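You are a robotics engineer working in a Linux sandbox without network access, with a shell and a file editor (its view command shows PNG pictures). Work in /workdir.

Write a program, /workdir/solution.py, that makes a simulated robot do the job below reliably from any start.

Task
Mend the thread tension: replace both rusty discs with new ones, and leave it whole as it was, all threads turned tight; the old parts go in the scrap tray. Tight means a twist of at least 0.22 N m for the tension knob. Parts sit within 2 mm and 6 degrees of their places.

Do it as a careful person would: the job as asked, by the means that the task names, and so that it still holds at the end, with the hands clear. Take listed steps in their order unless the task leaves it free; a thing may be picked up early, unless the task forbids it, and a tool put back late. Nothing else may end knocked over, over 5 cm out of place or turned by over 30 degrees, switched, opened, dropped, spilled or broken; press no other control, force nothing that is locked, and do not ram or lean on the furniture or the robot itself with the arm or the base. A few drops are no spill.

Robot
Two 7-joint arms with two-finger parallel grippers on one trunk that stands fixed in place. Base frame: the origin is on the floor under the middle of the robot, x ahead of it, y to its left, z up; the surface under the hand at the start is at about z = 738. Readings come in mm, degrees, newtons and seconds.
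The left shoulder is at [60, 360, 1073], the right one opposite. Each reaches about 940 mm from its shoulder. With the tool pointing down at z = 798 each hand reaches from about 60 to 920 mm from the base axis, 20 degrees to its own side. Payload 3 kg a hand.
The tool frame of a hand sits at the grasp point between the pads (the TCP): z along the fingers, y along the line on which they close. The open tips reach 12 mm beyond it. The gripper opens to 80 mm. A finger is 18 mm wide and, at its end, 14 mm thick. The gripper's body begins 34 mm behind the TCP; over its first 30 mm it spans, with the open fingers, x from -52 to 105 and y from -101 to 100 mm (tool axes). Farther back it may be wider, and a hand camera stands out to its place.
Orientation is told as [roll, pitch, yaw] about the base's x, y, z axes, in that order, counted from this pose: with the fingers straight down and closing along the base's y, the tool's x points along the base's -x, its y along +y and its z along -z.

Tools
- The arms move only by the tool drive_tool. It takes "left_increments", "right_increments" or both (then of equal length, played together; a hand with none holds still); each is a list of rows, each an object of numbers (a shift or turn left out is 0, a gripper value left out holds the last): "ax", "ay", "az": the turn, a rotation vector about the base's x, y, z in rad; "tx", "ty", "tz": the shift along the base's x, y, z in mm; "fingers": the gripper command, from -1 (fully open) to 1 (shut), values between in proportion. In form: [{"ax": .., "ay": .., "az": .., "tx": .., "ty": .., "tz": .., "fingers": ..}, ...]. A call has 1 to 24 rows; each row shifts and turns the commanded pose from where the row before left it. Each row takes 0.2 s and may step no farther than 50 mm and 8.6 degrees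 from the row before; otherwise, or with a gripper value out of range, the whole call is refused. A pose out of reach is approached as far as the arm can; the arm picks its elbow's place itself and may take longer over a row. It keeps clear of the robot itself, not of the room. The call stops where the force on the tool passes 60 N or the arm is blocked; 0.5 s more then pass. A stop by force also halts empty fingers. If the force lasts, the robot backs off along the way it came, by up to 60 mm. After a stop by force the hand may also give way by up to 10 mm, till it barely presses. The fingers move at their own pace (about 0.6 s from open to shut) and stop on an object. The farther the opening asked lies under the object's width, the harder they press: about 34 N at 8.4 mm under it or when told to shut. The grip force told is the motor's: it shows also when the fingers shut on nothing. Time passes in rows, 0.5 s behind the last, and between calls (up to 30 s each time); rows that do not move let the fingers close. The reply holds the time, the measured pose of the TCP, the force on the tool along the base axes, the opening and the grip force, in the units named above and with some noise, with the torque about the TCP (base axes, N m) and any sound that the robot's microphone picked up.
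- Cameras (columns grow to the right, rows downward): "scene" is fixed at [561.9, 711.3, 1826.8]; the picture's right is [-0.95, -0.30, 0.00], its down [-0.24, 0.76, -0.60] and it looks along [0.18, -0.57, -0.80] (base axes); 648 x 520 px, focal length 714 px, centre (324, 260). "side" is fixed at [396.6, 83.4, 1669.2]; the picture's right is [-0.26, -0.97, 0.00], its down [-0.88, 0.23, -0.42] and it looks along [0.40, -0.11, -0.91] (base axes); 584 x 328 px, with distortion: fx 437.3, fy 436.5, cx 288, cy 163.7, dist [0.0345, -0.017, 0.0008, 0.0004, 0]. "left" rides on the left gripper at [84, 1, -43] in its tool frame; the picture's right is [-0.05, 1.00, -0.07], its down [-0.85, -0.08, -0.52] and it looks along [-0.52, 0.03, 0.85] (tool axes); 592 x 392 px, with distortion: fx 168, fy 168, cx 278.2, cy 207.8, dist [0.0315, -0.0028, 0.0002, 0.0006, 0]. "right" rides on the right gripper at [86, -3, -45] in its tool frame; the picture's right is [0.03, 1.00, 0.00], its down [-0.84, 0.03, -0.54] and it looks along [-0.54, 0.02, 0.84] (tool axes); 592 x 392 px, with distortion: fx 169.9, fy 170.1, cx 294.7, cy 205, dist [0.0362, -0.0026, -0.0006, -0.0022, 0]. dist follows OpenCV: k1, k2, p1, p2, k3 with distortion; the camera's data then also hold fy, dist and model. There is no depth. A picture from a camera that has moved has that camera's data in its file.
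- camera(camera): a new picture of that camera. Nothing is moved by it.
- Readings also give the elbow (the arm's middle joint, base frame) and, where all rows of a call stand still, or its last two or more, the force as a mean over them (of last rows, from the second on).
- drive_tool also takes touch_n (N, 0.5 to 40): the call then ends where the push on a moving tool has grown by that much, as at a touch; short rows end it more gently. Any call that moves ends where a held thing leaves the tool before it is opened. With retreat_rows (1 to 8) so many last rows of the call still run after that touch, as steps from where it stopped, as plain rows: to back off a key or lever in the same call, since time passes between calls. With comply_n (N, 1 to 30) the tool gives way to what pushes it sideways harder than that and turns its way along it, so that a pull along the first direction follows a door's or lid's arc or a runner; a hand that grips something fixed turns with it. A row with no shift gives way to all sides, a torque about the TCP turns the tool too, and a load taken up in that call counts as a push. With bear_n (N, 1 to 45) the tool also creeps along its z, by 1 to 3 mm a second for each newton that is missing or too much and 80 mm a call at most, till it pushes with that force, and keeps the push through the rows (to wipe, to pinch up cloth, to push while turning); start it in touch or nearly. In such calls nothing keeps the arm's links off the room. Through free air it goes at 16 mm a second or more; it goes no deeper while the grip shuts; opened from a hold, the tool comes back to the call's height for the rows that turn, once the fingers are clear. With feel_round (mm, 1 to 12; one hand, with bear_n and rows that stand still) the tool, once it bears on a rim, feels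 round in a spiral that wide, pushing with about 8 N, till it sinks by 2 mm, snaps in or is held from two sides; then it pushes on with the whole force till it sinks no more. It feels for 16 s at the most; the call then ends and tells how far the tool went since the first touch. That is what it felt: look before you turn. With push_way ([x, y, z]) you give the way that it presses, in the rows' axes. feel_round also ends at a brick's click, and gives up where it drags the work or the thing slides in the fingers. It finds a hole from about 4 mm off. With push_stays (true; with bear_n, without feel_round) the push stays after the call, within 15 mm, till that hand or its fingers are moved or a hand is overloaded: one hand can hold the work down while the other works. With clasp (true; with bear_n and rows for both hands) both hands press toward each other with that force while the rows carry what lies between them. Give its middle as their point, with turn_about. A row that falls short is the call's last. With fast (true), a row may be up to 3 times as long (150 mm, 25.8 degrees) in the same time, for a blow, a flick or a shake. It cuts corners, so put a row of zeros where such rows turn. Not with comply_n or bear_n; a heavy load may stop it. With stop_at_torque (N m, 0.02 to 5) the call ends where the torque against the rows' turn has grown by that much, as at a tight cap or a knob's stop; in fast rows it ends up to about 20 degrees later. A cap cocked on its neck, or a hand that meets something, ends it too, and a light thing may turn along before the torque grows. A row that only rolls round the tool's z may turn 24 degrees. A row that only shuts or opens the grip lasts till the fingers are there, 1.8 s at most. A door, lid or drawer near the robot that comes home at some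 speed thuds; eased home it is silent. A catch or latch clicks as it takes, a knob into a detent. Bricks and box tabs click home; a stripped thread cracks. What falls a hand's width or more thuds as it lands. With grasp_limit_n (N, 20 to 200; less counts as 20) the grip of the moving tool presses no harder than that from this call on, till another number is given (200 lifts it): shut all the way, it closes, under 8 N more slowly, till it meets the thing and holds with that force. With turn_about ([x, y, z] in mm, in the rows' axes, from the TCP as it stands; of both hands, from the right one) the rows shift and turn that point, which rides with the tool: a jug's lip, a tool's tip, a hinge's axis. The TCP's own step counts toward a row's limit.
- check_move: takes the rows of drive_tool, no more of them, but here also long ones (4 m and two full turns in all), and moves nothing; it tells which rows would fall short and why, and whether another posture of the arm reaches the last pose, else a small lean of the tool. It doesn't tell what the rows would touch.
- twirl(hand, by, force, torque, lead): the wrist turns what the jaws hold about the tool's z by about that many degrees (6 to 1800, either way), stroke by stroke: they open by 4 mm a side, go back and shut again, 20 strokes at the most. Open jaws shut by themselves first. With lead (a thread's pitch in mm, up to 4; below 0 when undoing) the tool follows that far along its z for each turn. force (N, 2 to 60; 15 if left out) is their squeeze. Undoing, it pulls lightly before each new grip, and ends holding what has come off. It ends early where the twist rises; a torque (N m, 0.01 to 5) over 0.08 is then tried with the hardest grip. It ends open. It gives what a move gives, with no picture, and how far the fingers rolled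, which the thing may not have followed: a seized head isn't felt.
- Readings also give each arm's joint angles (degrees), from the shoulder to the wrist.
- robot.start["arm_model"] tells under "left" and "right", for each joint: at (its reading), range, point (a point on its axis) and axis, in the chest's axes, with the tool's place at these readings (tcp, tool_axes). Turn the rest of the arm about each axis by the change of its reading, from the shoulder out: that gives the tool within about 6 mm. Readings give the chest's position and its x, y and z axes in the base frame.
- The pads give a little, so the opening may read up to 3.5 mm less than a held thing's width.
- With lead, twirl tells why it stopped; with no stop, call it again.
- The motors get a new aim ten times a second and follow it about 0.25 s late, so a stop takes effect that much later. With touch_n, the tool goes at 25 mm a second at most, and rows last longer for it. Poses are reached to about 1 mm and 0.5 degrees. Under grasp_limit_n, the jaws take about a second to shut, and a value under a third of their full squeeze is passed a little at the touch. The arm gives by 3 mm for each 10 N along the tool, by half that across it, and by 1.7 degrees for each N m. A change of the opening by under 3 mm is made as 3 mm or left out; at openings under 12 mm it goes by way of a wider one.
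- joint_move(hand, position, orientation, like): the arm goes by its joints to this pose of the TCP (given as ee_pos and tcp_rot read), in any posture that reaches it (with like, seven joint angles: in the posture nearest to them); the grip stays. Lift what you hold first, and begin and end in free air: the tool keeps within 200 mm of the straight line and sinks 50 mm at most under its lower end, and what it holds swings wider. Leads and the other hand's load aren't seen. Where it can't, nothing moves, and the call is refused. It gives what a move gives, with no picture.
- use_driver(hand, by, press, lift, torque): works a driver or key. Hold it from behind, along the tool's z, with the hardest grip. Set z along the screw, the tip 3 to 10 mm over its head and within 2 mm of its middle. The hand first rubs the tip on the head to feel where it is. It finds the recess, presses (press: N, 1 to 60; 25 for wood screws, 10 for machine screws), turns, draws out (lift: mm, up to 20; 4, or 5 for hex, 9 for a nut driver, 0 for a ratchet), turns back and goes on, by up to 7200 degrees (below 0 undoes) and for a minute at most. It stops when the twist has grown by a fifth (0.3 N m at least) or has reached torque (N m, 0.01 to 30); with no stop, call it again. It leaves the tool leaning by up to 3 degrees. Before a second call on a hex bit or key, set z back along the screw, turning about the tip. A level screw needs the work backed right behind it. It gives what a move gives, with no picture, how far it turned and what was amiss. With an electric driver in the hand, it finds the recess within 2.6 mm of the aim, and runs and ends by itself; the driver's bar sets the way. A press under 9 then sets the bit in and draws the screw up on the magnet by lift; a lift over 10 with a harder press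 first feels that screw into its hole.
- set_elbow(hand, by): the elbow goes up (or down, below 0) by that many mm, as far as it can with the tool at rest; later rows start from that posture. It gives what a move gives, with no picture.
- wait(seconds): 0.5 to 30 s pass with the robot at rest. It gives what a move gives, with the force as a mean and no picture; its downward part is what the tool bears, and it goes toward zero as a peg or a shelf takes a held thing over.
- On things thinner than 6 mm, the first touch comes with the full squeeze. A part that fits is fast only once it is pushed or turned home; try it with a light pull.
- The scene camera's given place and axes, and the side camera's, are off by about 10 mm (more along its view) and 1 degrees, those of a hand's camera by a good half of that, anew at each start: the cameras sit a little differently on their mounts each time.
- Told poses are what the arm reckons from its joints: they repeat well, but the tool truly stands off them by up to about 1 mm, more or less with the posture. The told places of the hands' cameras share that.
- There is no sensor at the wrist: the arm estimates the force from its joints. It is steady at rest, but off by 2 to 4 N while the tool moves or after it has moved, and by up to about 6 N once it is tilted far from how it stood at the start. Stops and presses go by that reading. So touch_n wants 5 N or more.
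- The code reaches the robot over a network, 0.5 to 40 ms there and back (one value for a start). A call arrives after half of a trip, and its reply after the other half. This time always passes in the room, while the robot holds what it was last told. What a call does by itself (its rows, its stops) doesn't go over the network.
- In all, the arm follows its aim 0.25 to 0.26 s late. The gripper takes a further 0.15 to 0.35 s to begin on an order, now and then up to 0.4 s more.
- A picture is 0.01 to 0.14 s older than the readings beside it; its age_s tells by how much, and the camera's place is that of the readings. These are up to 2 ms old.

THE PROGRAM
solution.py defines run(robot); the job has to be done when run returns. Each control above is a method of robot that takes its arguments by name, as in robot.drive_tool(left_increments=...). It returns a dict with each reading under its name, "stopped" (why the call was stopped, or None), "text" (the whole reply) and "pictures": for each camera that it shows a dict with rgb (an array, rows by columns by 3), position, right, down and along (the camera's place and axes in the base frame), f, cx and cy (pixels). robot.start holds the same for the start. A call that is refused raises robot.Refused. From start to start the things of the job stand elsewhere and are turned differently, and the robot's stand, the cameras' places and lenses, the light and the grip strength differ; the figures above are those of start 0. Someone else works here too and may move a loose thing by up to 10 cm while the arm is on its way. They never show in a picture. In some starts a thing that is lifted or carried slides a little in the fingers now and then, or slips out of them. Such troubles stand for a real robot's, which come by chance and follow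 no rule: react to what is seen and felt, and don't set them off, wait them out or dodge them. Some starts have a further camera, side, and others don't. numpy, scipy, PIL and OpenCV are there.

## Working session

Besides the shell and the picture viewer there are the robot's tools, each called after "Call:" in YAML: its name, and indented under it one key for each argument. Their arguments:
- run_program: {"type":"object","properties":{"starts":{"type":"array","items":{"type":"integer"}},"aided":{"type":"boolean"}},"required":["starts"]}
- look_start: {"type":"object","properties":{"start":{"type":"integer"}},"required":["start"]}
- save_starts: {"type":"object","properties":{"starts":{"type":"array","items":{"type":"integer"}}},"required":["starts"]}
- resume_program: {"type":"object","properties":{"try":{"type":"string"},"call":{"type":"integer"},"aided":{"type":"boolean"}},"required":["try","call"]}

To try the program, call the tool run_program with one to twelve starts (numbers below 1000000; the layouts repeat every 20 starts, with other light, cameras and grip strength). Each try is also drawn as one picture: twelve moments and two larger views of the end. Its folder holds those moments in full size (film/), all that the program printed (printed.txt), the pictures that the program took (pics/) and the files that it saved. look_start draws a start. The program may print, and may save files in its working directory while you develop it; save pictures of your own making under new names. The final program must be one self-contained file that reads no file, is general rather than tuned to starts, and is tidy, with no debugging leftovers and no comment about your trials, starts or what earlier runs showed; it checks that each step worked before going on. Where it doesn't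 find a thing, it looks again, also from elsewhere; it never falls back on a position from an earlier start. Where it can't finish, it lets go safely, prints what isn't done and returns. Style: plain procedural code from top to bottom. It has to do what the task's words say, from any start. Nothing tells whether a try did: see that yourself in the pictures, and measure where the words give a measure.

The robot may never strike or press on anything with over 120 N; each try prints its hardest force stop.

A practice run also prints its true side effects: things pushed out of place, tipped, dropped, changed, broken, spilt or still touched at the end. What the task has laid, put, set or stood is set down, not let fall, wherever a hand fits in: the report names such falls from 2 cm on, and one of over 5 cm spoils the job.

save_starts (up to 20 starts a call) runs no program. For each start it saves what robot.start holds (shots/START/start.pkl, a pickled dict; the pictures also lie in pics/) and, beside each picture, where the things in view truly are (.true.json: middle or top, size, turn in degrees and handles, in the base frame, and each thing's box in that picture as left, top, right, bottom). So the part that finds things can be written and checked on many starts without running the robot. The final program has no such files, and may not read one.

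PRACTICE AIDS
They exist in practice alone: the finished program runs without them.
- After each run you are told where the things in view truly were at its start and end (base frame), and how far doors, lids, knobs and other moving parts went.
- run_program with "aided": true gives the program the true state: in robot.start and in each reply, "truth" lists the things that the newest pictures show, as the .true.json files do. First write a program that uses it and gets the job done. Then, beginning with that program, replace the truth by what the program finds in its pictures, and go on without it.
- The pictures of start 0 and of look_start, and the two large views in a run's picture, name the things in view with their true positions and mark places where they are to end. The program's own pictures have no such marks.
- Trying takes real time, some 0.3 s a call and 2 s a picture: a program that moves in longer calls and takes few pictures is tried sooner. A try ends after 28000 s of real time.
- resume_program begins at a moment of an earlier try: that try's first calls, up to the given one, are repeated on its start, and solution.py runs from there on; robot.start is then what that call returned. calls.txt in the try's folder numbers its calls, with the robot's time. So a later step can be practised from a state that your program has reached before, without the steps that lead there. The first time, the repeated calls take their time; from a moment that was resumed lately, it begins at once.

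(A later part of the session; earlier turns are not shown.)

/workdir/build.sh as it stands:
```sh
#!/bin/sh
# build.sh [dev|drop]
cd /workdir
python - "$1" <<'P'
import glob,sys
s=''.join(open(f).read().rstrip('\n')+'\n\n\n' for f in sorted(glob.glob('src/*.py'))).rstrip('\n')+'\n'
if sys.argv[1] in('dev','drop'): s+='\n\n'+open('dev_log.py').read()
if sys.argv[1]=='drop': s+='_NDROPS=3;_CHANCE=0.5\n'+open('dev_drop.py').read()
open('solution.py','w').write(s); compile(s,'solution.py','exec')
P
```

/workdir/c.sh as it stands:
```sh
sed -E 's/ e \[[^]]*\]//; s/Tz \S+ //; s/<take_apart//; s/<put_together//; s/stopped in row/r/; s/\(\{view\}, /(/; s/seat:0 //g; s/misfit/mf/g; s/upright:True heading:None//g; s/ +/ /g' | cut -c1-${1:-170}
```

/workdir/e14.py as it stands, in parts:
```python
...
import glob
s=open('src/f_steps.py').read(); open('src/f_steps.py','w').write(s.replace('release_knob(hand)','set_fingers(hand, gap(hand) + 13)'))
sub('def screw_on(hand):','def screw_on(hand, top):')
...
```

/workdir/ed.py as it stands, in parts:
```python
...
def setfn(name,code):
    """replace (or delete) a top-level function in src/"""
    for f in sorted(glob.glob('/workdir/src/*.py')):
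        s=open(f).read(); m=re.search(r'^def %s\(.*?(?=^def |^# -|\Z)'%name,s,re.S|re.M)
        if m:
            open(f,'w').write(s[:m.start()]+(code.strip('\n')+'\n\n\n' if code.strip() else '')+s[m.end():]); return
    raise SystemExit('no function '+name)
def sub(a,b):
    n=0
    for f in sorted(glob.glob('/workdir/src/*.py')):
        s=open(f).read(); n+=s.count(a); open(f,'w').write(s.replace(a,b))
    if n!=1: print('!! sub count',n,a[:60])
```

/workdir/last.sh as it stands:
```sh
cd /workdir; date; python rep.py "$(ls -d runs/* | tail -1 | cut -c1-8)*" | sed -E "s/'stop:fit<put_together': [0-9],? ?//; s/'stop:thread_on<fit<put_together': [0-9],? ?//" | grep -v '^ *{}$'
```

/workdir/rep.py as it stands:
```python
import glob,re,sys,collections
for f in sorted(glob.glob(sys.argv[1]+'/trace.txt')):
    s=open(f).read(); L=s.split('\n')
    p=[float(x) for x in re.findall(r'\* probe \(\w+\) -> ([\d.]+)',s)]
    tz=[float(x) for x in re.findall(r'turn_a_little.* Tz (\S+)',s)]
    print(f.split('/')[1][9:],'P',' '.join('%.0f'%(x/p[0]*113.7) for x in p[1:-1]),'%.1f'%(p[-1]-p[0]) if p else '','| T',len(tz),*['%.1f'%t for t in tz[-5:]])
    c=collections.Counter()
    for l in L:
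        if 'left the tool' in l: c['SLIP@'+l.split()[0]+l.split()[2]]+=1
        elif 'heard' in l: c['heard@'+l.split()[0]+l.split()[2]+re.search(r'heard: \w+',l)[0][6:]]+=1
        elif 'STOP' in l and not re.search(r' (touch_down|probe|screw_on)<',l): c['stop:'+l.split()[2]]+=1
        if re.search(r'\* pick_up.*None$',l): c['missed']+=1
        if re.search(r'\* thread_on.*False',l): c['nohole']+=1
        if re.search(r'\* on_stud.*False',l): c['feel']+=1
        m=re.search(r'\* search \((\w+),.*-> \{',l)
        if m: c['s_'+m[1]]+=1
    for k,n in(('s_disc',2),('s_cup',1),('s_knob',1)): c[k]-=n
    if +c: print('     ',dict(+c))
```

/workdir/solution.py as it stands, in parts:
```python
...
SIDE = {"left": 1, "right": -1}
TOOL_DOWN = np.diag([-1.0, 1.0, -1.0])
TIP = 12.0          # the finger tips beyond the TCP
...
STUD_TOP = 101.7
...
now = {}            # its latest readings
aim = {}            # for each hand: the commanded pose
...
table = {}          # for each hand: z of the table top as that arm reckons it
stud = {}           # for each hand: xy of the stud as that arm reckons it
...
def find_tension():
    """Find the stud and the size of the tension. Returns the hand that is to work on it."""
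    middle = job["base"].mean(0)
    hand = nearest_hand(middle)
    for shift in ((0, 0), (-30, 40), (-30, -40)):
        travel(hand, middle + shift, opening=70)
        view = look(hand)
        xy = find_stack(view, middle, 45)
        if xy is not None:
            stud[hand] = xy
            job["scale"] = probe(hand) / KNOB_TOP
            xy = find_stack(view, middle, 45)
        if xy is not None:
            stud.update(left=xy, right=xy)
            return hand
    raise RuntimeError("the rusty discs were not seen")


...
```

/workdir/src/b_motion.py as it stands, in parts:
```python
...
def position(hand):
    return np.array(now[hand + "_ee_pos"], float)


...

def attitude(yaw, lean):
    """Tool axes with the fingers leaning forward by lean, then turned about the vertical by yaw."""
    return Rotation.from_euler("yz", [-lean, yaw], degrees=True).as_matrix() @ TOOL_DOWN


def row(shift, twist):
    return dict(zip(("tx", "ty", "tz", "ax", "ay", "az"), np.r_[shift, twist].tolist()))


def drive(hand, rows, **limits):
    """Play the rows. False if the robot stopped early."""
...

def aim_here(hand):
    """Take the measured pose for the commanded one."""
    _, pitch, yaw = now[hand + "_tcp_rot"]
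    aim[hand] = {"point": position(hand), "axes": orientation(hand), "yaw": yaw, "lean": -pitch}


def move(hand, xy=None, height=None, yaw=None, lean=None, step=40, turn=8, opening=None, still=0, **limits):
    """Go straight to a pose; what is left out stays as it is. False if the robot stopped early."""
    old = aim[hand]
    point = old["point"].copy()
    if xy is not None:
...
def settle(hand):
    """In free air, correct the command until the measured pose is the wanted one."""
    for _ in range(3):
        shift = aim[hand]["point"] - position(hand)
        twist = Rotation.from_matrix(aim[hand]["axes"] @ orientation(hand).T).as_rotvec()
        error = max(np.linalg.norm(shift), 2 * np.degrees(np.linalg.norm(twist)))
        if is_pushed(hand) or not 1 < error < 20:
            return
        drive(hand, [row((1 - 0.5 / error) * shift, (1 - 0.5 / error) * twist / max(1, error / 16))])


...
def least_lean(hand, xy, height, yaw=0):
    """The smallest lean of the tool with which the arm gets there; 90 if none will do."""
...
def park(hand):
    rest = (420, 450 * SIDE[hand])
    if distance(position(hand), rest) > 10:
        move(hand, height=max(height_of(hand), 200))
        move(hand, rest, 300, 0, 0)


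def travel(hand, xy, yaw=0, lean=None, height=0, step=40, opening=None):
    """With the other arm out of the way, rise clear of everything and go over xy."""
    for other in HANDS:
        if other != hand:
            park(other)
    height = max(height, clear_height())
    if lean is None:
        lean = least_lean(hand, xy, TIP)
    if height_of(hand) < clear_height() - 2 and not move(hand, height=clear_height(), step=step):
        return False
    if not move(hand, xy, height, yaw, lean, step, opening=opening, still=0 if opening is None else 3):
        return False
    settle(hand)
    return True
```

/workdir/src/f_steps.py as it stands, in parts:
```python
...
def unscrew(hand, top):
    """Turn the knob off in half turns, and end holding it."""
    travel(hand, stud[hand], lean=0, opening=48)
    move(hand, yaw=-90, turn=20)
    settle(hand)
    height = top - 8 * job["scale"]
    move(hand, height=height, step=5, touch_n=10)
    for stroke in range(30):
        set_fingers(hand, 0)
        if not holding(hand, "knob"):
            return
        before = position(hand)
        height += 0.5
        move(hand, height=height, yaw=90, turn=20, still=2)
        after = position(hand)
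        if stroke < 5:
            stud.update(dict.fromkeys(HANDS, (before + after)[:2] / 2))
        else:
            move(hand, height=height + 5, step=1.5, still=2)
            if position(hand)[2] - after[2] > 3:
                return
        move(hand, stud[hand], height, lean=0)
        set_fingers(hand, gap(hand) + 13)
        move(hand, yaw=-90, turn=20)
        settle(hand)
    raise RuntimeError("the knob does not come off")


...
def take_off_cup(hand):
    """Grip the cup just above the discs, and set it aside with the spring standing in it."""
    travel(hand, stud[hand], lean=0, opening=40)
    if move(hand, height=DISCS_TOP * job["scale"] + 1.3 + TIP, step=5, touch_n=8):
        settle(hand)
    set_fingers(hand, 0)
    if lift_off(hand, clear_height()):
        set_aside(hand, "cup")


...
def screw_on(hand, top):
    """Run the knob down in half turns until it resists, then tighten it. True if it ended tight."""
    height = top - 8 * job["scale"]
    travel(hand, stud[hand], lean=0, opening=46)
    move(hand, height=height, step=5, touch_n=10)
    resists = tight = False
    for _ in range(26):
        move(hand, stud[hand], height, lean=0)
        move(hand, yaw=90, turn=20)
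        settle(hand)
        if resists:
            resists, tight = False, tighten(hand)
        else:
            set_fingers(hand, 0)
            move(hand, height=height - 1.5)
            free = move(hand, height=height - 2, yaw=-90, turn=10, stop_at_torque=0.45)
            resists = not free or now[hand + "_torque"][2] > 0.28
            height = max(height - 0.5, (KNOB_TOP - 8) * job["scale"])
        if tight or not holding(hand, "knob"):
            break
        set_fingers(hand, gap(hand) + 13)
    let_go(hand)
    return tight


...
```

Call:
run_program:
  starts: [91,92,93,94,95,96,97,98,99,100,101,102]

```text
start 91: the program ran to its end; ended at 751 s after 447 calls; force stops 0; side effects: none; picture: runs/029_start91/film.png
truly, at the start (base frame, mm): tension disc middle [792.0, -107.0, 761.0], turned 67.0 degrees; tension disc middle [773.0, -179.0, 761.0], turned 73.0 degrees; spring cup middle [783.0, 101.0, 814.0], turned -86.0 degrees; tension spring middle [783.0, 101.0, 828.0], turned -86.0 degrees; tension knob middle [783.0, 101.0, 854.0], turned -86.0 degrees; rusty disc middle [783.0, 101.0, 803.0], turned -86.0 degrees; rusty disc middle [783.0, 101.0, 807.0], turned -86.0 degrees; scrap tray top [652.0, 355.0, 741.0], turned -81.0 degrees; scrap tray middle [652.0, 355.0, 749.0], turned -81.0 degrees; peg board middle [783.0, -143.0, 752.0], turned -105.0 degrees
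truly, at the end (base frame, mm): tension disc middle [783.0, 101.0, 803.0], turned 67.0 degrees; tension disc middle [783.0, 101.0, 807.0], turned 73.0 degrees; spring cup middle [783.0, 101.0, 814.0], turned -86.0 degrees; tension spring middle [784.0, 101.0, 828.0], turned -86.0 degrees; tension knob middle [783.0, 101.0, 854.0], turned -127.0 degrees; rusty disc middle [656.0, 354.0, 743.0], turned -85.0 degrees; rusty disc middle [656.0, 354.0, 747.0], turned -86.0 degrees; scrap tray top [652.0, 355.0, 741.0], turned -81.0 degrees; scrap tray middle [652.0, 355.0, 749.0], turned -81.0 degrees

start 92: the program ran to its end; ended at 682 s after 423 calls; force stops 0; side effects: none; picture: runs/029_start92/film.png
truly, at the start (base frame, mm): tension disc middle [582.0, -275.0, 756.0], turned -78.0 degrees; tension disc middle [610.0, -338.0, 756.0], turned 131.0 degrees; spring cup middle [659.0, -76.0, 805.0], turned -94.0 degrees; tension spring middle [659.0, -76.0, 817.0], turned -94.0 degrees; tension knob middle [659.0, -76.0, 842.0], turned -48.0 degrees; rusty disc middle [659.0, -76.0, 795.0], turned -94.0 degrees; rusty disc middle [659.0, -76.0, 799.0], turned -94.0 degrees; scrap tray top [610.0, 116.0, 738.0], turned -132.0 degrees; peg board middle [596.0, -306.0, 748.0], turned -66.0 degrees; scrap tray middle [610.0, 116.0, 746.0], turned -132.0 degrees; leaflet middle [833.0, -22.0, 864.0], turned -93.0 degrees
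truly, at the end (base frame, mm): tension disc middle [659.0, -76.0, 795.0], turned -82.0 degrees; tension disc middle [659.0, -76.0, 799.0], turned 130.0 degrees; spring cup middle [659.0, -77.0, 805.0], turned -95.0 degrees; tension spring middle [659.0, -77.0, 817.0], turned -95.0 degrees; tension knob middle [659.0, -76.0, 841.0], turned 157.0 degrees; rusty disc middle [616.0, 114.0, 740.0], turned -95.0 degrees; rusty disc middle [616.0, 114.0, 744.0], turned -95.0 degrees; scrap tray top [612.0, 116.0, 738.0], turned -132.0 degrees; peg board middle [596.0, -306.0, 748.0], turned -66.0 degrees

start 93: the program ran to its end; ended at 694 s after 421 calls; force stops 0; side effects: none; picture: runs/029_start93/film.png
truly, at the start (base frame, mm): tension disc middle [770.0, -170.0, 759.0], turned -79.0 degrees; tension disc middle [762.0, -237.0, 759.0], turned -99.0 degrees; spring cup middle [767.0, -58.0, 808.0], turned -92.0 degrees; tension spring middle [767.0, -58.0, 821.0], turned -92.0 degrees; tension knob middle [767.0, -58.0, 844.0], turned -92.0 degrees; rusty disc middle [767.0, -58.0, 798.0], turned -92.0 degrees; rusty disc middle [767.0, -58.0, 802.0], turned -92.0 degrees; scrap tray top [655.0, 173.0, 742.0], turned -65.0 degrees; scrap tray middle [655.0, 173.0, 750.0], turned -65.0 degrees; peg board middle [766.0, -204.0, 751.0], turned -97.0 degrees
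truly, at the end (base frame, mm): tension disc middle [768.0, -58.0, 798.0], turned -80.0 degrees; tension disc middle [768.0, -58.0, 802.0], turned -100.0 degrees; spring cup middle [768.0, -58.0, 808.0], turned -93.0 degrees; tension spring middle [768.0, -58.0, 821.0], turned -91.0 degrees; tension knob middle [767.0, -58.0, 844.0], turned -113.0 degrees; rusty disc middle [659.0, 170.0, 744.0], turned -92.0 degrees; rusty disc middle [659.0, 170.0, 747.0], turned -92.0 degrees; scrap tray top [655.0, 174.0, 742.0], turned -65.0 degrees

start 94: the program ran to its end; ended at 737 s after 444 calls; force stops 0; side effects: none; picture: runs/029_start94/film.png
truly, at the start (base frame, mm): tension disc middle [590.0, -239.0, 761.0], turned -129.0 degrees; tension disc middle [556.0, -301.0, 761.0], turned 86.0 degrees; spring cup middle [616.0, 23.0, 813.0], turned -89.0 degrees; tension spring middle [616.0, 23.0, 825.0], turned -89.0 degrees; tension knob middle [616.0, 23.0, 852.0], turned 58.0 degrees; rusty disc middle [616.0, 23.0, 802.0], turned -89.0 degrees; rusty disc middle [616.0, 23.0, 806.0], turned -89.0 degrees; scrap tray top [481.0, 229.0, 742.0], turned -58.0 degrees; peg board middle [573.0, -270.0, 753.0], turned -118.0 degrees; leaflet middle [821.0, -75.0, 881.0], turned -81.0 degrees; scrap tray middle [481.0, 229.0, 751.0], turned -58.0 degrees
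truly, at the end (base frame, mm): tension disc middle [616.0, 22.0, 806.0], turned -129.0 degrees; tension disc middle [616.0, 22.0, 802.0], turned 86.0 degrees; spring cup middle [616.0, 22.0, 812.0], turned -90.0 degrees; tension spring middle [616.0, 22.0, 825.0], turned -90.0 degrees; tension knob middle [616.0, 23.0, 850.0], turned 151.0 degrees; rusty disc middle [486.0, 227.0, 745.0], turned -89.0 degrees; rusty disc middle [486.0, 227.0, 749.0], turned -89.0 degrees; scrap tray top [482.0, 229.0, 742.0], turned -58.0 degrees; scrap tray middle [482.0, 229.0, 751.0], turned -58.0 degrees; peg board middle [573.0, -270.0, 753.0], turned -118.0 degrees

start 95: the program ran to its end; ended at 644 s after 406 calls; force stops 0; side effects: none; picture: runs/029_start95/film.png
truly, at the start (base frame, mm): tension disc middle [719.0, -237.0, 770.0], turned -79.0 degrees; tension disc middle [735.0, -299.0, 770.0], turned 94.0 degrees; spring cup middle [637.0, -71.0, 817.0], turned -87.0 degrees; tension spring middle [637.0, -71.0, 828.0], turned -87.0 degrees; tension knob middle [637.0, -71.0, 852.0], turned 59.0 degrees; rusty disc middle [637.0, -71.0, 807.0], turned -87.0 degrees; rusty disc middle [637.0, -71.0, 811.0], turned -87.0 degrees; scrap tray top [549.0, 189.0, 753.0], turned -122.0 degrees; peg board middle [727.0, -268.0, 763.0], turned -76.0 degrees; scrap tray middle [549.0, 189.0, 762.0], turned -122.0 degrees; leaflet middle [895.0, 45.0, 872.0], turned -77.0 degrees
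truly, at the end (base frame, mm): tension disc middle [638.0, -71.0, 807.0], turned -80.0 degrees; tension disc middle [638.0, -71.0, 811.0], turned 94.0 degrees; spring cup middle [638.0, -71.0, 817.0], turned -87.0 degrees; tension spring middle [638.0, -71.0, 828.0], turned -88.0 degrees; tension knob middle [637.0, -71.0, 851.0], turned -74.0 degrees; rusty disc middle [555.0, 190.0, 755.0], turned -86.0 degrees; rusty disc middle [555.0, 190.0, 759.0], turned -86.0 degrees; scrap tray top [549.0, 189.0, 753.0], turned -122.0 degrees; scrap tray middle [549.0, 189.0, 762.0], turned -122.0 degrees

start 96: the program ran to its end; ended at 718 s after 445 calls; force stops 0; side effects: none; picture: runs/029_start96/film.png
truly, at the start (base frame, mm): tension disc middle [636.0, -126.0, 765.0], turned -87.0 degrees; tension disc middle [665.0, -189.0, 765.0], turned 127.0 degrees; spring cup middle [756.0, 4.0, 816.0], turned -100.0 degrees; tension spring middle [756.0, 4.0, 828.0], turned -100.0 degrees; tension knob middle [756.0, 4.0, 852.0], turned -100.0 degrees; rusty disc middle [756.0, 4.0, 805.0], turned -100.0 degrees; rusty disc middle [756.0, 4.0, 809.0], turned -100.0 degrees; scrap tray top [748.0, 223.0, 747.0], turned -70.0 degrees; peg board middle [650.0, -157.0, 758.0], turned -65.0 degrees
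truly, at the end (base frame, mm): tension disc middle [756.0, 4.0, 805.0], turned -88.0 degrees; tension disc middle [756.0, 4.0, 809.0], turned 127.0 degrees; spring cup middle [756.0, 5.0, 816.0], turned -101.0 degrees; tension spring middle [756.0, 4.0, 828.0], turned -101.0 degrees; tension knob middle [756.0, 4.0, 852.0], turned -170.0 degrees; rusty disc middle [751.0, 222.0, 749.0], turned -100.0 degrees; rusty disc middle [752.0, 222.0, 753.0], turned -99.0 degrees; scrap tray top [749.0, 222.0, 747.0], turned -70.0 degrees

start 97: the program ran to its end; ended at 716 s after 446 calls; force stops 0; side effects: none; picture: runs/029_start97/film.png
truly, at the start (base frame, mm): tension disc middle [674.0, -162.0, 761.0], turned 63.0 degrees; tension disc middle [633.0, -221.0, 761.0], turned 82.0 degrees; spring cup middle [672.0, -31.0, 814.0], turned -97.0 degrees; tension spring middle [672.0, -31.0, 827.0], turned -97.0 degrees; tension knob middle [672.0, -31.0, 853.0], turned -50.0 degrees; rusty disc middle [672.0, -31.0, 803.0], turned -97.0 degrees; rusty disc middle [672.0, -31.0, 807.0], turned -97.0 degrees; scrap tray top [753.0, 173.0, 742.0], turned -46.0 degrees; peg board middle [654.0, -192.0, 752.0], turned -124.0 degrees; scrap tray middle [753.0, 173.0, 750.0], turned -46.0 degrees
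truly, at the end (base frame, mm): tension disc middle [672.0, -31.0, 807.0], turned 64.0 degrees; tension disc middle [672.0, -30.0, 803.0], turned 82.0 degrees; spring cup middle [672.0, -30.0, 813.0], turned -104.0 degrees; tension spring middle [672.0, -30.0, 826.0], turned -100.0 degrees; tension knob middle [672.0, -31.0, 852.0], turned -114.0 degrees; rusty disc middle [750.0, 173.0, 744.0], turned -96.0 degrees; rusty disc middle [757.0, 173.0, 748.0], turned -96.0 degrees; scrap tray top [753.0, 173.0, 742.0], turned -46.0 degrees

start 98: the program ran to its end; ended at 691 s after 422 calls; force stops 0; side effects: none; picture: runs/029_start98/film.png
truly, at the start (base frame, mm): tension disc middle [582.0, -224.0, 756.0], turned -52.0 degrees; tension disc middle [613.0, -292.0, 756.0], turned 96.0 degrees; spring cup middle [674.0, -67.0, 810.0], turned -84.0 degrees; tension spring middle [674.0, -67.0, 823.0], turned -84.0 degrees; tension knob middle [674.0, -67.0, 851.0], turned -146.0 degrees; rusty disc middle [674.0, -67.0, 798.0], turned -84.0 degrees; rusty disc middle [674.0, -67.0, 803.0], turned -84.0 degrees; scrap tray top [634.0, 147.0, 736.0], turned -104.0 degrees; scrap tray middle [634.0, 147.0, 744.0], turned -104.0 degrees; peg board middle [598.0, -258.0, 747.0], turned -65.0 degrees; leaflet middle [899.0, -25.0, 859.0], turned -89.0 degrees
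truly, at the end (base frame, mm): tension disc middle [674.0, -67.0, 798.0], turned -53.0 degrees; tension disc middle [673.0, -67.0, 803.0], turned 94.0 degrees; spring cup middle [673.0, -67.0, 809.0], turned -85.0 degrees; tension spring middle [674.0, -66.0, 823.0], turned -86.0 degrees; tension knob middle [674.0, -67.0, 849.0], turned -36.0 degrees; rusty disc middle [640.0, 148.0, 738.0], turned -84.0 degrees; rusty disc middle [640.0, 148.0, 742.0], turned -84.0 degrees; scrap tray top [635.0, 147.0, 736.0], turned -104.0 degrees; peg board middle [598.0, -258.0, 747.0], turned -65.0 degrees

start 99: the program ran to its end; ended at 697 s after 430 calls; force stops 0; side effects: none; picture: runs/029_start99/film.png
truly, at the start (base frame, mm): tension disc middle [667.0, -298.0, 762.0], turned -106.0 degrees; tension disc middle [651.0, -363.0, 762.0], turned 72.0 degrees; spring cup middle [775.0, -122.0, 810.0], turned -90.0 degrees; tension spring middle [775.0, -122.0, 822.0], turned -90.0 degrees; tension knob middle [775.0, -122.0, 847.0], turned -123.0 degrees; rusty disc middle [775.0, -122.0, 800.0], turned -90.0 degrees; rusty disc middle [775.0, -122.0, 804.0], turned -90.0 degrees; scrap tray top [742.0, 125.0, 745.0], turned -104.0 degrees; peg board middle [659.0, -330.0, 754.0], turned -104.0 degrees; scrap tray middle [742.0, 125.0, 753.0], turned -104.0 degrees
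truly, at the end (base frame, mm): tension disc middle [775.0, -122.0, 800.0], turned -106.0 degrees; tension disc middle [775.0, -122.0, 804.0], turned 72.0 degrees; spring cup middle [775.0, -122.0, 810.0], turned -91.0 degrees; tension spring middle [775.0, -122.0, 822.0], turned -91.0 degrees; tension knob middle [775.0, -122.0, 846.0], turned -129.0 degrees; rusty disc middle [737.0, 119.0, 747.0], turned -65.0 degrees; rusty disc middle [738.0, 119.0, 751.0], turned -65.0 degrees; scrap tray top [742.0, 125.0, 745.0], turned -104.0 degrees; peg board middle [659.0, -330.0, 754.0], turned -104.0 degrees

start 100: the program ran to its end; ended at 720 s after 445 calls; force stops 0; side effects: none; picture: runs/029_start100/film.png
truly, at the start (base frame, mm): tension disc middle [782.0, -177.0, 759.0], turned -93.0 degrees; tension disc middle [790.0, -243.0, 759.0], turned 113.0 degrees; spring cup middle [770.0, 14.0, 806.0], turned -103.0 degrees; tension spring middle [770.0, 14.0, 818.0], turned -103.0 degrees; tension knob middle [770.0, 14.0, 841.0], turned 68.0 degrees; rusty disc middle [770.0, 14.0, 796.0], turned -103.0 degrees; rusty disc middle [770.0, 14.0, 800.0], turned -103.0 degrees; scrap tray top [761.0, 198.0, 742.0], turned -133.0 degrees; scrap tray middle [761.0, 198.0, 750.0], turned -133.0 degrees; peg board middle [786.0, -210.0, 751.0], turned -83.0 degrees
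truly, at the end (base frame, mm): tension disc middle [770.0, 14.0, 800.0], turned -94.0 degrees; tension disc middle [770.0, 14.0, 796.0], turned 111.0 degrees; spring cup middle [770.0, 14.0, 806.0], turned -105.0 degrees; tension spring middle [770.0, 14.0, 818.0], turned -105.0 degrees; tension knob middle [770.0, 14.0, 841.0], turned -97.0 degrees; rusty disc middle [766.0, 198.0, 744.0], turned -104.0 degrees; rusty disc middle [766.0, 198.0, 747.0], turned -104.0 degrees; scrap tray top [762.0, 198.0, 742.0], turned -133.0 degrees; ratchet strap middle [389.0, -793.0, 753.0], turned -103.0 degrees

start 101: the program ran to its end; ended at 698 s after 422 calls; force stops 0; side effects: none; picture: runs/029_start101/film.png
truly, at the start (base frame, mm): tension disc middle [834.0, -202.0, 756.0], turned -64.0 degrees; tension disc middle [846.0, -269.0, 756.0], turned -71.0 degrees; spring cup middle [782.0, 11.0, 805.0], turned -76.0 degrees; tension spring middle [782.0, 11.0, 818.0], turned -76.0 degrees; tension knob middle [782.0, 11.0, 843.0], turned 109.0 degrees; rusty disc middle [782.0, 11.0, 795.0], turned -76.0 degrees; rusty disc middle [782.0, 11.0, 799.0], turned -76.0 degrees; scrap tray top [706.0, 194.0, 739.0], turned -43.0 degrees; scrap tray middle [706.0, 194.0, 747.0], turned -43.0 degrees
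truly, at the end (base frame, mm): tension disc middle [783.0, 11.0, 795.0], turned -65.0 degrees; tension disc middle [783.0, 11.0, 799.0], turned -72.0 degrees; spring cup middle [782.0, 10.0, 805.0], turned -76.0 degrees; tension spring middle [782.0, 11.0, 817.0], turned -76.0 degrees; tension knob middle [782.0, 11.0, 841.0], turned -162.0 degrees; rusty disc middle [713.0, 194.0, 741.0], turned -79.0 degrees; rusty disc middle [713.0, 194.0, 745.0], turned -81.0 degrees; scrap tray top [708.0, 194.0, 739.0], turned -43.0 degrees

start 102: the program ran to its end; ended at 701 s after 419 calls; force stops 0; side effects: none; picture: runs/029_start102/film.png
truly, at the start (base frame, mm): tension disc middle [789.0, -115.0, 752.0], turned 79.0 degrees; tension disc middle [771.0, -179.0, 752.0], turned 79.0 degrees; spring cup middle [713.0, 101.0, 800.0], turned -83.0 degrees; tension spring middle [713.0, 101.0, 812.0], turned -83.0 degrees; tension knob middle [713.0, 101.0, 836.0], turned -13.0 degrees; rusty disc middle [713.0, 101.0, 794.0], turned -83.0 degrees; scrap tray top [683.0, 275.0, 735.0], turned -53.0 degrees; scrap tray middle [683.0, 275.0, 743.0], turned -53.0 degrees; peg board middle [780.0, -148.0, 744.0], turned -106.0 degrees
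truly, at the end (base frame, mm): tension disc middle [713.0, 101.0, 790.0], turned 79.0 degrees; tension disc middle [713.0, 101.0, 794.0], turned 79.0 degrees; spring cup middle [713.0, 101.0, 800.0], turned -84.0 degrees; tension spring middle [714.0, 101.0, 812.0], turned -84.0 degrees; tension knob middle [713.0, 101.0, 835.0], turned -33.0 degrees; rusty disc middle [690.0, 276.0, 737.0], turned -84.0 degrees; rusty disc middle [691.0, 276.0, 741.0], turned -84.0 degrees; scrap tray top [684.0, 275.0, 735.0], turned -53.0 degrees; scrap tray middle [684.0, 275.0, 743.0], turned -53.0 degrees
```

```bash
sh /workdir/last.sh
```

```text
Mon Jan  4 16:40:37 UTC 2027
100 P 91 63 56 60 63 91 119 -0.4 | T 30 0.2 -0.1 0.2 0.5 0.2
101 P 90 63 56 59 63 91 118 -1.4 | T 15 0.8 0.5 0.6 0.7 0.7
102 P 91 63 56 59 63 91 118 -1.2 | T 13 0.5 0.6 0.5 0.7 0.7
91 P 92 64 56 60 64 92 119 -0.1 | T 13 0.5 0.2 0.6 0.5 0.6
      {'feel': 1, }
92 P 91 63 56 60 63 91 118 -1.2 | T 18 0.2 0.4 0.4 0.7 0.7
93 P 92 64 56 60 64 92 119 0.1 | T 13 -0.1 0.3 0.5 0.4 0.7
94 P 91 63 56 60 63 91 119 -1.0 | T 12 0.4 -0.1 -0.1 0.8 1.0
95 P 91 63 56 59 63 91 118 -1.3 | T 30 0.6 0.3 0.4 0.2 0.5
96 P 92 64 56 60 64 92 119 0.0 | T 17 0.1 0.1 0.8 0.7 0.8
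      {'feel': 1, 's_knob': 1, 'missed': 1}
97 P 91 63 56 60 64 91 118 -1.1 | T 26 0.3 0.1 -0.0 0.7 0.7
      {'s_rusty': 1, 'feel': 1, }
98 P 91 63 55 59 63 91 118 -1.9 | T 13 0.5 0.0 0.1 0.7 0.7
99 P 91 63 56 60 63 91 119 -0.9 | T 14 0.5 0.1 0.7 0.5 0.8
      {'SLIP@187.9set_down<set_aside<take_off_knob': 1, }
```

```bash
cd /workdir && grep -E 'rusty|lay_in_tray|take_off_discs' runs/029_start97/trace.txt | grep -vE 'settle|park|-> \(\)' | sh c.sh 150 | head -40
```

```text
243.4 r travel<take_off_discs 7 [668.5 -30.1 160.3] [0.0, -29.9, 0.0] F [-0.2, 0.6, 0.6] g 44.4
249.0 r take_off_discs 18 [668.2 -30.5 72.2] [0.0, -29.9, 0.0] F [0.8, 1.5, -1.2] g 44.4
250.5 r set_fingers<take_off_discs 3 [668.2 -30.5 72.2] [0.0, -29.9, 0.0] F [0.9, 1.3, -1.2] g 32.4
254.6 r lift_off<take_off_discs 18 [668.3 -31.5 160.5] [0.0, -29.9, 0.0] F [0.4, 0.9, 2.2] g 32.4
255.7 r set_fingers<set_aside<lay_in_tray 3 [668.3 -31.3 160.5] [0.0, -29.9, 0.0] F [0.5, 1.1, 2.0] g 32.4
258.1 # pic 11 right set_aside<lay_in_tray<take_off_discs
261.2 r set_down<set_aside<lay_in_tray 6 [490.2 -99.9 54.1] [-0.1, -0.1, -0.1] F [-1.2, 0.5, 2.1] g 32.2
271.8 * set_aside (right, rusty) -> None
293.1 * find_parts (rusty) -> ({xy:[ 493.4 -100.8] mf:0.73 })
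293.1 * search (rusty, ()) -> {xy:[ 493.4 -100.8] mf:0.73 }
302.9 * find_parts (rusty) -> ({xy:[494.8 -98.7] mf:0.40 })
302.9 * plan_grip (left, {view}, rusty, {xy:[494.8 -98.7] mf:0.40 }, ()) -> 0
314.8 * pick_up (left, rusty, {xy:[494.8 -98.7] mf:0.40 }, 0, 0) -> [ 0.4 0. -12.5]
314.8 * fetch (rusty, {left:-7 right:16}) -> (left, [ 0.4 0. -12.5])
316.8 l travel<carry<lay_in_tray 7 [494.1 -98.8 160.6] [-0.2, -0.2, -0.4] F [0.9, 0.2, -0.3] g 32.2
321.1 l travel<carry<lay_in_tray 19 [753.1 159.6 161.1] [-0.2, -0.2, -0.4] F [-0.3, 0.5, 0.8] g 32.2
321.1 # pic 16 left lay_in_tray<scrap_strays
321.9 l travel<carry<lay_in_tray 1 [757.3 172. 161. ] [-0.2, -0.2, -0.4] F [0.5, -0.2, 0.4] g 32.2
323.6 l set_down<lay_in_tray<scrap_strays 6 [757.6 173.2 55.3] [-0.2, -0.3, -0.3] F [0.6, 0.2, 1.6] g 32.2
328.7 l touch_down<set_down<lay_in_tray 24 [758.8 172.7 16.4] [-0.2, -0.2, -0.4] F [-0.7, 0.7, 0.8] g 32.2 STOP r 23 (left hand): the force on the too
329.6 l touch_down<set_down<lay_in_tray 1 [757.6 173.2 22.8] [-0.2, -0.2, -0.3] F [-0.6, 0.9, -0.1] g 32.2
331.5 l touch_down<set_down<lay_in_tray 12 [758.2 172.9 16.5] [-0.1, -0.2, -0.4] F [-0.4, 0.1, 0.6] g 32.2 STOP r 7 (left hand): the force on the tool
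335.2 l let_go<set_down<lay_in_tray 8 [757.9 172.7 160.7] [-0.1, -0.2, -0.4] F [-0.5, -0.7, 0.4] g 44.2
354.0 * search (rusty, ()) -> None
354.0 * fetch (rusty, {left:-7 right:23}) -> None
```

```bash
cd /workdir && cp solution.py sol_029.py; cp -r src src_029; sed -i 's/^    hand = nearest_hand(middle)$/    hand = nearest_hand(-middle)/' solution.py; grep -n 'nearest_hand(-' solution.py
```

```text
517:    hand = nearest_hand(-middle)
```

Call:
run_program:
  starts: [1,13]
  aided: true

```text
start 1: the program ran to its end; ended at 540 s after 303 calls; force stops 8, the hardest at 81 N; side effects: none; picture: runs/030_start1/film.png
truly, at the start (base frame, mm): tension disc middle [834.0, -202.0, 756.0], turned -64.0 degrees; tension disc middle [846.0, -269.0, 756.0], turned -71.0 degrees; spring cup middle [782.0, 11.0, 805.0], turned -76.0 degrees; tension spring middle [782.0, 11.0, 818.0], turned -76.0 degrees; tension knob middle [782.0, 11.0, 843.0], turned 109.0 degrees; rusty disc middle [782.0, 11.0, 795.0], turned -76.0 degrees; rusty disc middle [782.0, 11.0, 799.0], turned -76.0 degrees; scrap tray top [706.0, 194.0, 739.0], turned -43.0 degrees; scrap tray middle [706.0, 194.0, 747.0], turned -43.0 degrees; peg board middle [840.0, -236.0, 749.0], turned -80.0 degrees
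truly, at the end (base frame, mm): tension disc middle [834.0, -202.0, 756.0], turned -64.0 degrees; tension disc middle [846.0, -269.0, 756.0], turned -71.0 degrees; spring cup middle [607.0, 9.0, 739.0], turned -80.0 degrees; tension spring middle [606.0, 9.0, 752.0], turned -79.0 degrees; tension knob middle [680.0, -68.0, 746.0], turned -6.0 degrees; rusty disc middle [782.0, 11.0, 795.0], turned -77.0 degrees; rusty disc middle [782.0, 11.0, 799.0], turned -78.0 degrees; scrap tray top [706.0, 194.0, 739.0], turned -43.0 degrees; leaflet middle [1018.0, 58.0, 863.0], turned -75.0 degrees; scrap tray middle [706.0, 194.0, 747.0], turned -43.0 degrees; peg board middle [840.0, -236.0, 749.0], turned -80.0 degrees
Stopped: the stud could not be cleared
ove
    if drive(hand, rows + [{}] * still, **limits):
       ~~~~~^^^^^^^^^^^^^^^^^^^^^^^^^^^^^^^^^^^^^
  File "solution.py", line 90, in drive
    now.update(bot.drive_tool(**{hand + "_increments": rows[first:first + 24]}, **limits))
               ~~~~~~~~~~~~~~^^^^^^^^^^^^^^^^^^^^^^^^^^^^^^^^^^^^^^^^^^^^^^^^^^^^^^^^^^^^
  File "solution.py", line 1012, in _drive
    r=robot.drive_tool(**kw); h='left' if 'left_increments' in kw else 'right'
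           ~~~~~~~~~~~~^^
Refused: row 1 steps farther than a row can; nothing moved

start 13: the program ran to its end; ended at 414 s after 275 calls; force stops 3, the hardest at 68 N; side effects: the hand isn't clear of tension knob; picture: runs/030_start13/film.png
truly, at the start (base frame, mm): tension disc middle [770.0, -170.0, 759.0], turned -79.0 degrees; tension disc middle [762.0, -237.0, 759.0], turned -99.0 degrees; spring cup middle [767.0, -58.0, 808.0], turned -92.0 degrees; tension spring middle [767.0, -58.0, 821.0], turned -92.0 degrees; tension knob middle [767.0, -58.0, 844.0], turned -92.0 degrees; rusty disc middle [767.0, -58.0, 802.0], turned -92.0 degrees; scrap tray top [655.0, 173.0, 742.0], turned -65.0 degrees; scrap tray middle [655.0, 173.0, 750.0], turned -65.0 degrees; peg board middle [766.0, -203.0, 751.0], turned -97.0 degrees
truly, at the end (base frame, mm): tension disc middle [770.0, -170.0, 759.0], turned -79.0 degrees; tension disc middle [762.0, -237.0, 759.0], turned -99.0 degrees; spring cup middle [767.0, -58.0, 808.0], turned -91.0 degrees; tension spring middle [767.0, -58.0, 821.0], turned -91.0 degrees; tension knob middle [767.0, -58.0, 845.0], turned 46.0 degrees; rusty disc middle [767.0, -58.0, 798.0], turned -91.0 degrees; rusty disc middle [767.0, -58.0, 802.0], turned -91.0 degrees; scrap tray top [655.0, 173.0, 742.0], turned -65.0 degrees; peg board middle [766.0, -203.0, 751.0], turned -97.0 degrees; leaflet middle [989.0, -30.0, 881.0], turned -94.0 degrees; scrap tray middle [655.0, 173.0, 750.0], turned -65.0 degrees
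Stopped: the stud could not be cleared
ove
    if drive(hand, rows + [{}] * still, **limits):
       ~~~~~^^^^^^^^^^^^^^^^^^^^^^^^^^^^^^^^^^^^^
  File "solution.py", line 90, in drive
    now.update(bot.drive_tool(**{hand + "_increments": rows[first:first + 24]}, **limits))
               ~~~~~~~~~~~~~~^^^^^^^^^^^^^^^^^^^^^^^^^^^^^^^^^^^^^^^^^^^^^^^^^^^^^^^^^^^^
  File "solution.py", line 1012, in _drive
    r=robot.drive_tool(**kw); h='left' if 'left_increments' in kw else 'right'
           ~~~~~~~~~~~~^^
Refused: row 1 steps farther than a row can; nothing moved
```

```bash
sh /workdir/last.sh; cd /workdir; for s in 1 13; do grep -E 'unscrew' runs/030_start$s/trace.txt | head -16 | cut -c1-170 | sed 's/<take_off_knob//; s/<take_apart//'; done
```

```text
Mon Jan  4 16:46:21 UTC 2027
1 P 99 102 101 103 101 103 101 103 103 103 103 103 103 -11.8 | T 0
      {'stop:unscrew<take_off_knob<take_apart': 8}
13 P 113 114 113 113 114 114 114 114 114 113 114 113 115 1.3 | T 0
      {'stop:unscrew<take_off_knob<take_apart': 15}
69.5   r travel<unscrew 7 [780.3  11.4 153.5] e [-0.6 -1.  -0.3] [0.0, -1.0, -0.1] F [1.2, 0.3, -0.7] Tz 0.09 g 47.9
71.1   r settle<travel<unscrew 1 [778.6  10.9 153.7] e [-2.3 -1.5 -0.1] [0.0, -0.5, 0.4] F [2.5, 1.1, -0.4] Tz 0.08 g 47.9
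71.8   r settle<travel<unscrew 1 [778.5  11.1 153.6] e [-2.4 -1.3 -0.2] [0.0, -0.5, 0.4] F [2.5, 1.2, -0.4] Tz 0.08 g 47.9 right hand out of reach, approached as far as t
72.5   r settle<travel<unscrew 1 [777.7  11.1 153.7] e [-3.2 -1.3 -0.1] [0.1, -0.5, -0.1] F [2.0, 0.9, -1.2] Tz 0.06 g 47.9
74.3   r unscrew 5 [777.6  10.4 154. ] e [-3.3 -2.   0.2] [0.4, -0.5, -89.9] F [0.7, 0.8, -2.2] Tz 0.13 g 47.9
75.0   r settle<unscrew 1 [777.7  10.5 154.3] e [-3.2 -1.9  0.5] [0.5, -0.5, -90.0] F [0.5, 0.9, -2.3] Tz 0.13 g 47.9 right hand out of reach, approached as
75.7   r settle<unscrew 1 [777.5  10.5 154. ] e [-3.4 -1.9  0.2] [0.4, -0.5, -90.0] F [0.3, 0.5, -1.8] Tz 0.15 g 47.9 right hand out of reach, approached as
76.4   r settle<unscrew 1 [776.9  11.2 154.2] e [-4.  -1.2  0.4] [0.2, -0.1, -90.0] F [1.1, 0.2, -2.3] Tz 0.13 g 47.9 right hand out of reach, approached as
78.8   r unscrew 9 [777.   10.5 110.9] e [-3.9 -1.9  0.5] [0.2, -0.1, -90.0] F [0.6, 0.9, -0.1] Tz 0.11 g 47.9
80.2   r set_fingers<unscrew 3 [782.    8.8 110.8] e [ 1.1 -3.6  0.4] [0.7, 0.2, -90.4] F [47.9, 17.8, -4.3] Tz 0.08 g 28.6
81.2   r unscrew 11 [783.1   9.2 110.5] e [ 2.2 -3.2 -0.4] [1.0, -0.1, -68.1] F [41.5, 20.8, -4.6] Tz -0.04 g 28.6 STOP stopped in row 3 (right h
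83.0   r unscrew 1 [783.1   9.2 110.6] e [ 0.6  0.2 -0.3] [0.9, -0.1, -67.7] F [45.7, 20.3, -7.9] Tz -0.04 g 28.6
85.0   r set_fingers<unscrew 3 [782.    8.8 111.7] e [-0.5 -0.2  0.8] [1.0, -0.1, -67.9] F [0.9, 0.3, -0.1] Tz 0.07 g 41.5
85.7   r unscrew 2 [781.9   8.7 111.7] e [-0.6 -0.3  0.8] [1.0, -0.1, -67.9] F [0.9, 0.3, -0.1] Tz 0.08 g 41.5 right hand out of reach, approache
87.2   r set_fingers<unscrew 3 [783.1   9.2 111.7] e [0.6 0.2 0.8] [1.2, -0.1, -67.9] F [14.6, 7.6, -0.2] Tz 0.06 g 28.6
88.7   r unscrew 11 [784.2  12.1 112. ] e [1.7 3.1 0.6] [1.3, -1.4, 16.2] F [43.8, 26.2, -4.8] Tz 0.07 g 28.2 right hand out of reach, approached
69.7   l travel<unscrew 7 [765.5 -57.  153. ] e [-1.1  0.7  0.4] [0.0, -4.0, -0.3] F [1.6, 1.6, 1.4] Tz 0.05 g 47.6 left hand out of reach, approached as fa
70.4   l settle<travel<unscrew 1 [765.5 -57.2 153.1] e [-1.1  0.5  0.5] [0.0, -4.1, -0.3] F [1.6, 1.5, 1.3] Tz 0.06 g 47.6 left hand out of reach, approached as far as th
71.2   l settle<travel<unscrew 1 [765.5 -57.2 153.1] e [-1.1  0.5  0.5] [0.0, -4.1, -0.3] F [1.6, 1.5, 1.3] Tz 0.05 g 47.6 left hand out of reach, approached as far as th
71.9   l settle<travel<unscrew 1 [765.5 -57.2 153.1] e [-1.1  0.5  0.5] [0.0, -4.1, -0.3] F [1.6, 1.5, 1.3] Tz 0.06 g 47.6 left hand out of reach, approached as far as th
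73.4   l unscrew 5 [763.  -55.7 152. ] e [-3.6  2.  -0.6] [0.1, -4.1, -79.6] F [1.0, 0.6, -0.8] Tz -0.03 g 47.6 left hand out of reach, approache
75.7   l unscrew 9 [763.1 -55.5 109.6] e [-3.5  2.2  0.3] [0.2, -4.2, -79.3] F [0.2, 0.6, 0.5] Tz 0.11 g 47.6
77.3   l set_fingers<unscrew 3 [767.3 -54.1 109.6] e [0.7 3.6 0.3] [0.6, -4.5, -79.1] F [28.2, -10.2, 0.6] Tz 0.03 g 29.1
79.0   l unscrew 11 [763.5 -59.4 109.5] e [-3.1 -1.7 -0.3] [-0.7, -4.6, 28.2] F [46.3, -31.5, -6.0] Tz -0.21 g 28.9 left hand out of reach, appro
80.1   l unscrew 1 [763.3 -59.5 109.5] e [-2.1 -2.8 -0.3] [-0.8, -4.7, 27.8] F [35.7, -21.0, -2.2] Tz -0.16 g 28.9 STOP stopped in row 1 (left ha
82.0   l set_fingers<unscrew 3 [762.  -59.1 110.5] e [-1.3  0.4  1. ] [-0.7, -4.7, 27.9] F [0.5, -0.7, 1.0] Tz 0.07 g 41.8
84.1   l unscrew 9 [761.1 -56.  109.8] e [-2.2  3.5  0.3] [-0.7, -5.0, -84.0] F [7.4, 1.2, -0.8] Tz 0.03 g 42.8 left hand out of reach, approache
84.8   l settle<unscrew 1 [761.  -55.8 109.8] e [-2.3  3.7  0.3] [-0.6, -4.6, -84.4] F [8.6, 0.4, -0.4] Tz 0.03 g 43.0 left hand out of reach, approached as
85.5   l settle<unscrew 1 [760.9 -55.6 109.7] e [-2.4  3.9  0.2] [-0.2, -3.9, -85.1] F [10.8, -0.1, -1.5] Tz 0.05 g 43.4 left hand out of reach, approached 
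87.1   l set_fingers<unscrew 3 [766.8 -49.7 109.8] e [3.5 9.8 0.3] [0.1, -4.0, -84.1] F [43.5, -4.8, -1.7] Tz 0.4 g 28.7
89.3   l unscrew 11 [750.  -73.7 110.1] e [-13.3 -14.2  -0.2] [-1.6, -3.0, 42.2] F [-14.0, -13.2, -1.0] Tz 0.13 g 0.0 left hand out of reach, app
90.0   l unscrew 1 [749.5 -72.9 110.4] e [ -8.9 -11.2   0.1] [-1.4, -2.7, 42.5] F [-15.7, -13.9, -0.8] Tz 0.1 g 0.0 left hand out of reach, appro
```

```bash
cd /workdir && cat > e15.py <<'EOF'
from ed import *
setfn('attitude','''
def attitude(yaw, lean, tilt=0, roll=0):
    """Tool axes: the fingers roll sideways, lean forward and turn about the vertical; then all that tilts forward."""
    turned = Rotation.from_euler("xyz", [roll, -lean, yaw], degrees=True)
    return (Rotation.from_euler("y", -tilt, degrees=True) * turned).as_matrix() @ TOOL_DOWN
''')
setfn('aim_here','''
def aim_here(hand):
    """Take the measured pose for the commanded one."""
    roll, pitch, yaw = now[hand + "_tcp_rot"]
    aim[hand] = {"point": position(hand), "yaw": yaw, "lean": -pitch, "tilt": 0, "roll": roll}


def aimed_angles(hand):
    return np.array([aim[hand][name] for name in ANGLES], float)
''')
setfn('move','''
def move(hand, xy=None, height=None, yaw=None, lean=None, tilt=None, step=40, turn=8, opening=None, still=0, **limits):
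    """Go straight to a pose; what is left out stays as it is. False if the robot stopped early."""
    point = aim[hand]["point"].copy()
    if xy is not None:
        point[:2] = xy[:2]
    if height is not None:
        point[2] = table[hand] + height
    shift = point - aim[hand]["point"]
    begin = aimed_angles(hand)
    end = np.array([old if new is None else new for old, new in zip(begin, (yaw, lean, tilt, 0))])
    count = int(np.ceil(max(1, np.linalg.norm(shift) / step, abs(end - begin).sum() / turn)))
    axes = [attitude(*angles) for angles in np.linspace(begin, end, count + 1)]
    rows = [row(shift / count, Rotation.from_matrix(new @ old.T).as_rotvec()) for old, new in zip(axes, axes[1:])]
    if opening is not None:
        rows[0]["fingers"] = 1 - opening / 40
    aim[hand].update(zip(ANGLES, end), point=point)
    if drive(hand, rows + [{}] * still, **limits):
        return True
    if np.allclose(begin, end, atol=1):
        aim[hand]["point"] = position(hand)
    else:
        aim_here(hand)
    return False
''')
sub('aim[hand]["axes"] @ orientation','attitude(*aimed_angles(hand)) @ orientation')
sub('TOOL_DOWN = np.diag','ANGLES = ("yaw", "lean", "tilt", "roll")\nTOOL_DOWN = np.diag')
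sub('move(hand, rest, 300, 0, 0)','move(hand, rest, 300, yaw=0, lean=0, tilt=0)')
sub('def travel(hand, xy, yaw=0, lean=None, height=0,','def travel(hand, xy, yaw=0, lean=None, tilt=0, height=0,')
sub('move(hand, xy, height, yaw, lean, step, opening','move(hand, xy, height, yaw, lean, tilt, step, opening')
sub('''    travel(hand, stud[hand], lean=0, opening=48)
''','''    tilt = least_lean(hand, stud[hand], top)
    travel(hand, stud[hand], lean=0, tilt=tilt, opening=48)
''')
sub('''        move(hand, height=height, yaw=90, turn=20, still=2)
        after = position(hand)
        if stroke < 5:
''','''        turned = move(hand, height=height, yaw=90, turn=20, still=2)
        after = position(hand)
        if turned and stroke < 5:
''')
sub('''        else:
            move(hand, height=height + 5, step=1.5, still=2)''','''        elif turned:
            move(hand, height=height + 5, step=1.5, still=2)''')
sub('''    travel(hand, stud[hand], lean=0, opening=46)
''','''    tilt = least_lean(hand, stud[hand], top)
    travel(hand, stud[hand], lean=0, tilt=tilt, opening=46)
''')
s=open('src/f_steps.py').read(); open('src/f_steps.py','w').write(s.replace('move(hand, stud[hand], height, lean=0)','move(hand, stud[hand], height, lean=0, tilt=tilt)'))
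sub('travel(hand, stud[hand], lean=0, opening=40)','travel(hand, stud[hand], lean=least_lean(hand, stud[hand], STUD_TOP), opening=40)')
EOF
python e15.py; ./build.sh dev; grep -n '"axes"\]' src/b_motion.py src/[d-f]*.py; grep -n 'travel(' src/*.py | grep -v 'def travel' | cut -c1-150;  sed -i 's/^    hand = nearest_hand(middle)$/    hand = nearest_hand(-middle)/' solution.py
```

```text
src/d_prepare.py:7:        travel(nearest_hand(xy), xy, height=290)
src/d_prepare.py:49:        travel(hand, free_spot((420, y * SIDE[hand]), 110), opening=24)
src/d_prepare.py:78:    travel(hand, stud[hand], lean=30, opening=13)
src/d_prepare.py:90:        travel(hand, middle + shift, opening=70)
src/e_parts.py:11:    arrived = travel(hand, xy, yaw, lean, step=20)
src/e_parts.py:67:        travel(hand, xy, height=height, opening=60)
src/e_parts.py:79:    travel(hand, xy, lean=max(lean, least_lean(hand, xy, 100)), opening=2 * RADIUS[kind] * job["scale"] + 14)
src/f_steps.py:6:    travel(hand, stud[hand], lean=0, tilt=tilt, opening=48)
src/f_steps.py:40:    travel(hand, stud[hand], lean=least_lean(hand, stud[hand], STUD_TOP), opening=40)
src/f_steps.py:75:    travel(hand, grip, lean=30, opening=2 * RADIUS["rusty"] * job["scale"] + 11)
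src/f_steps.py:98:            travel(hand, stud[hand], opening=60)
src/f_steps.py:185:    travel(hand, stud[hand], lean=0, tilt=tilt, opening=46)
```

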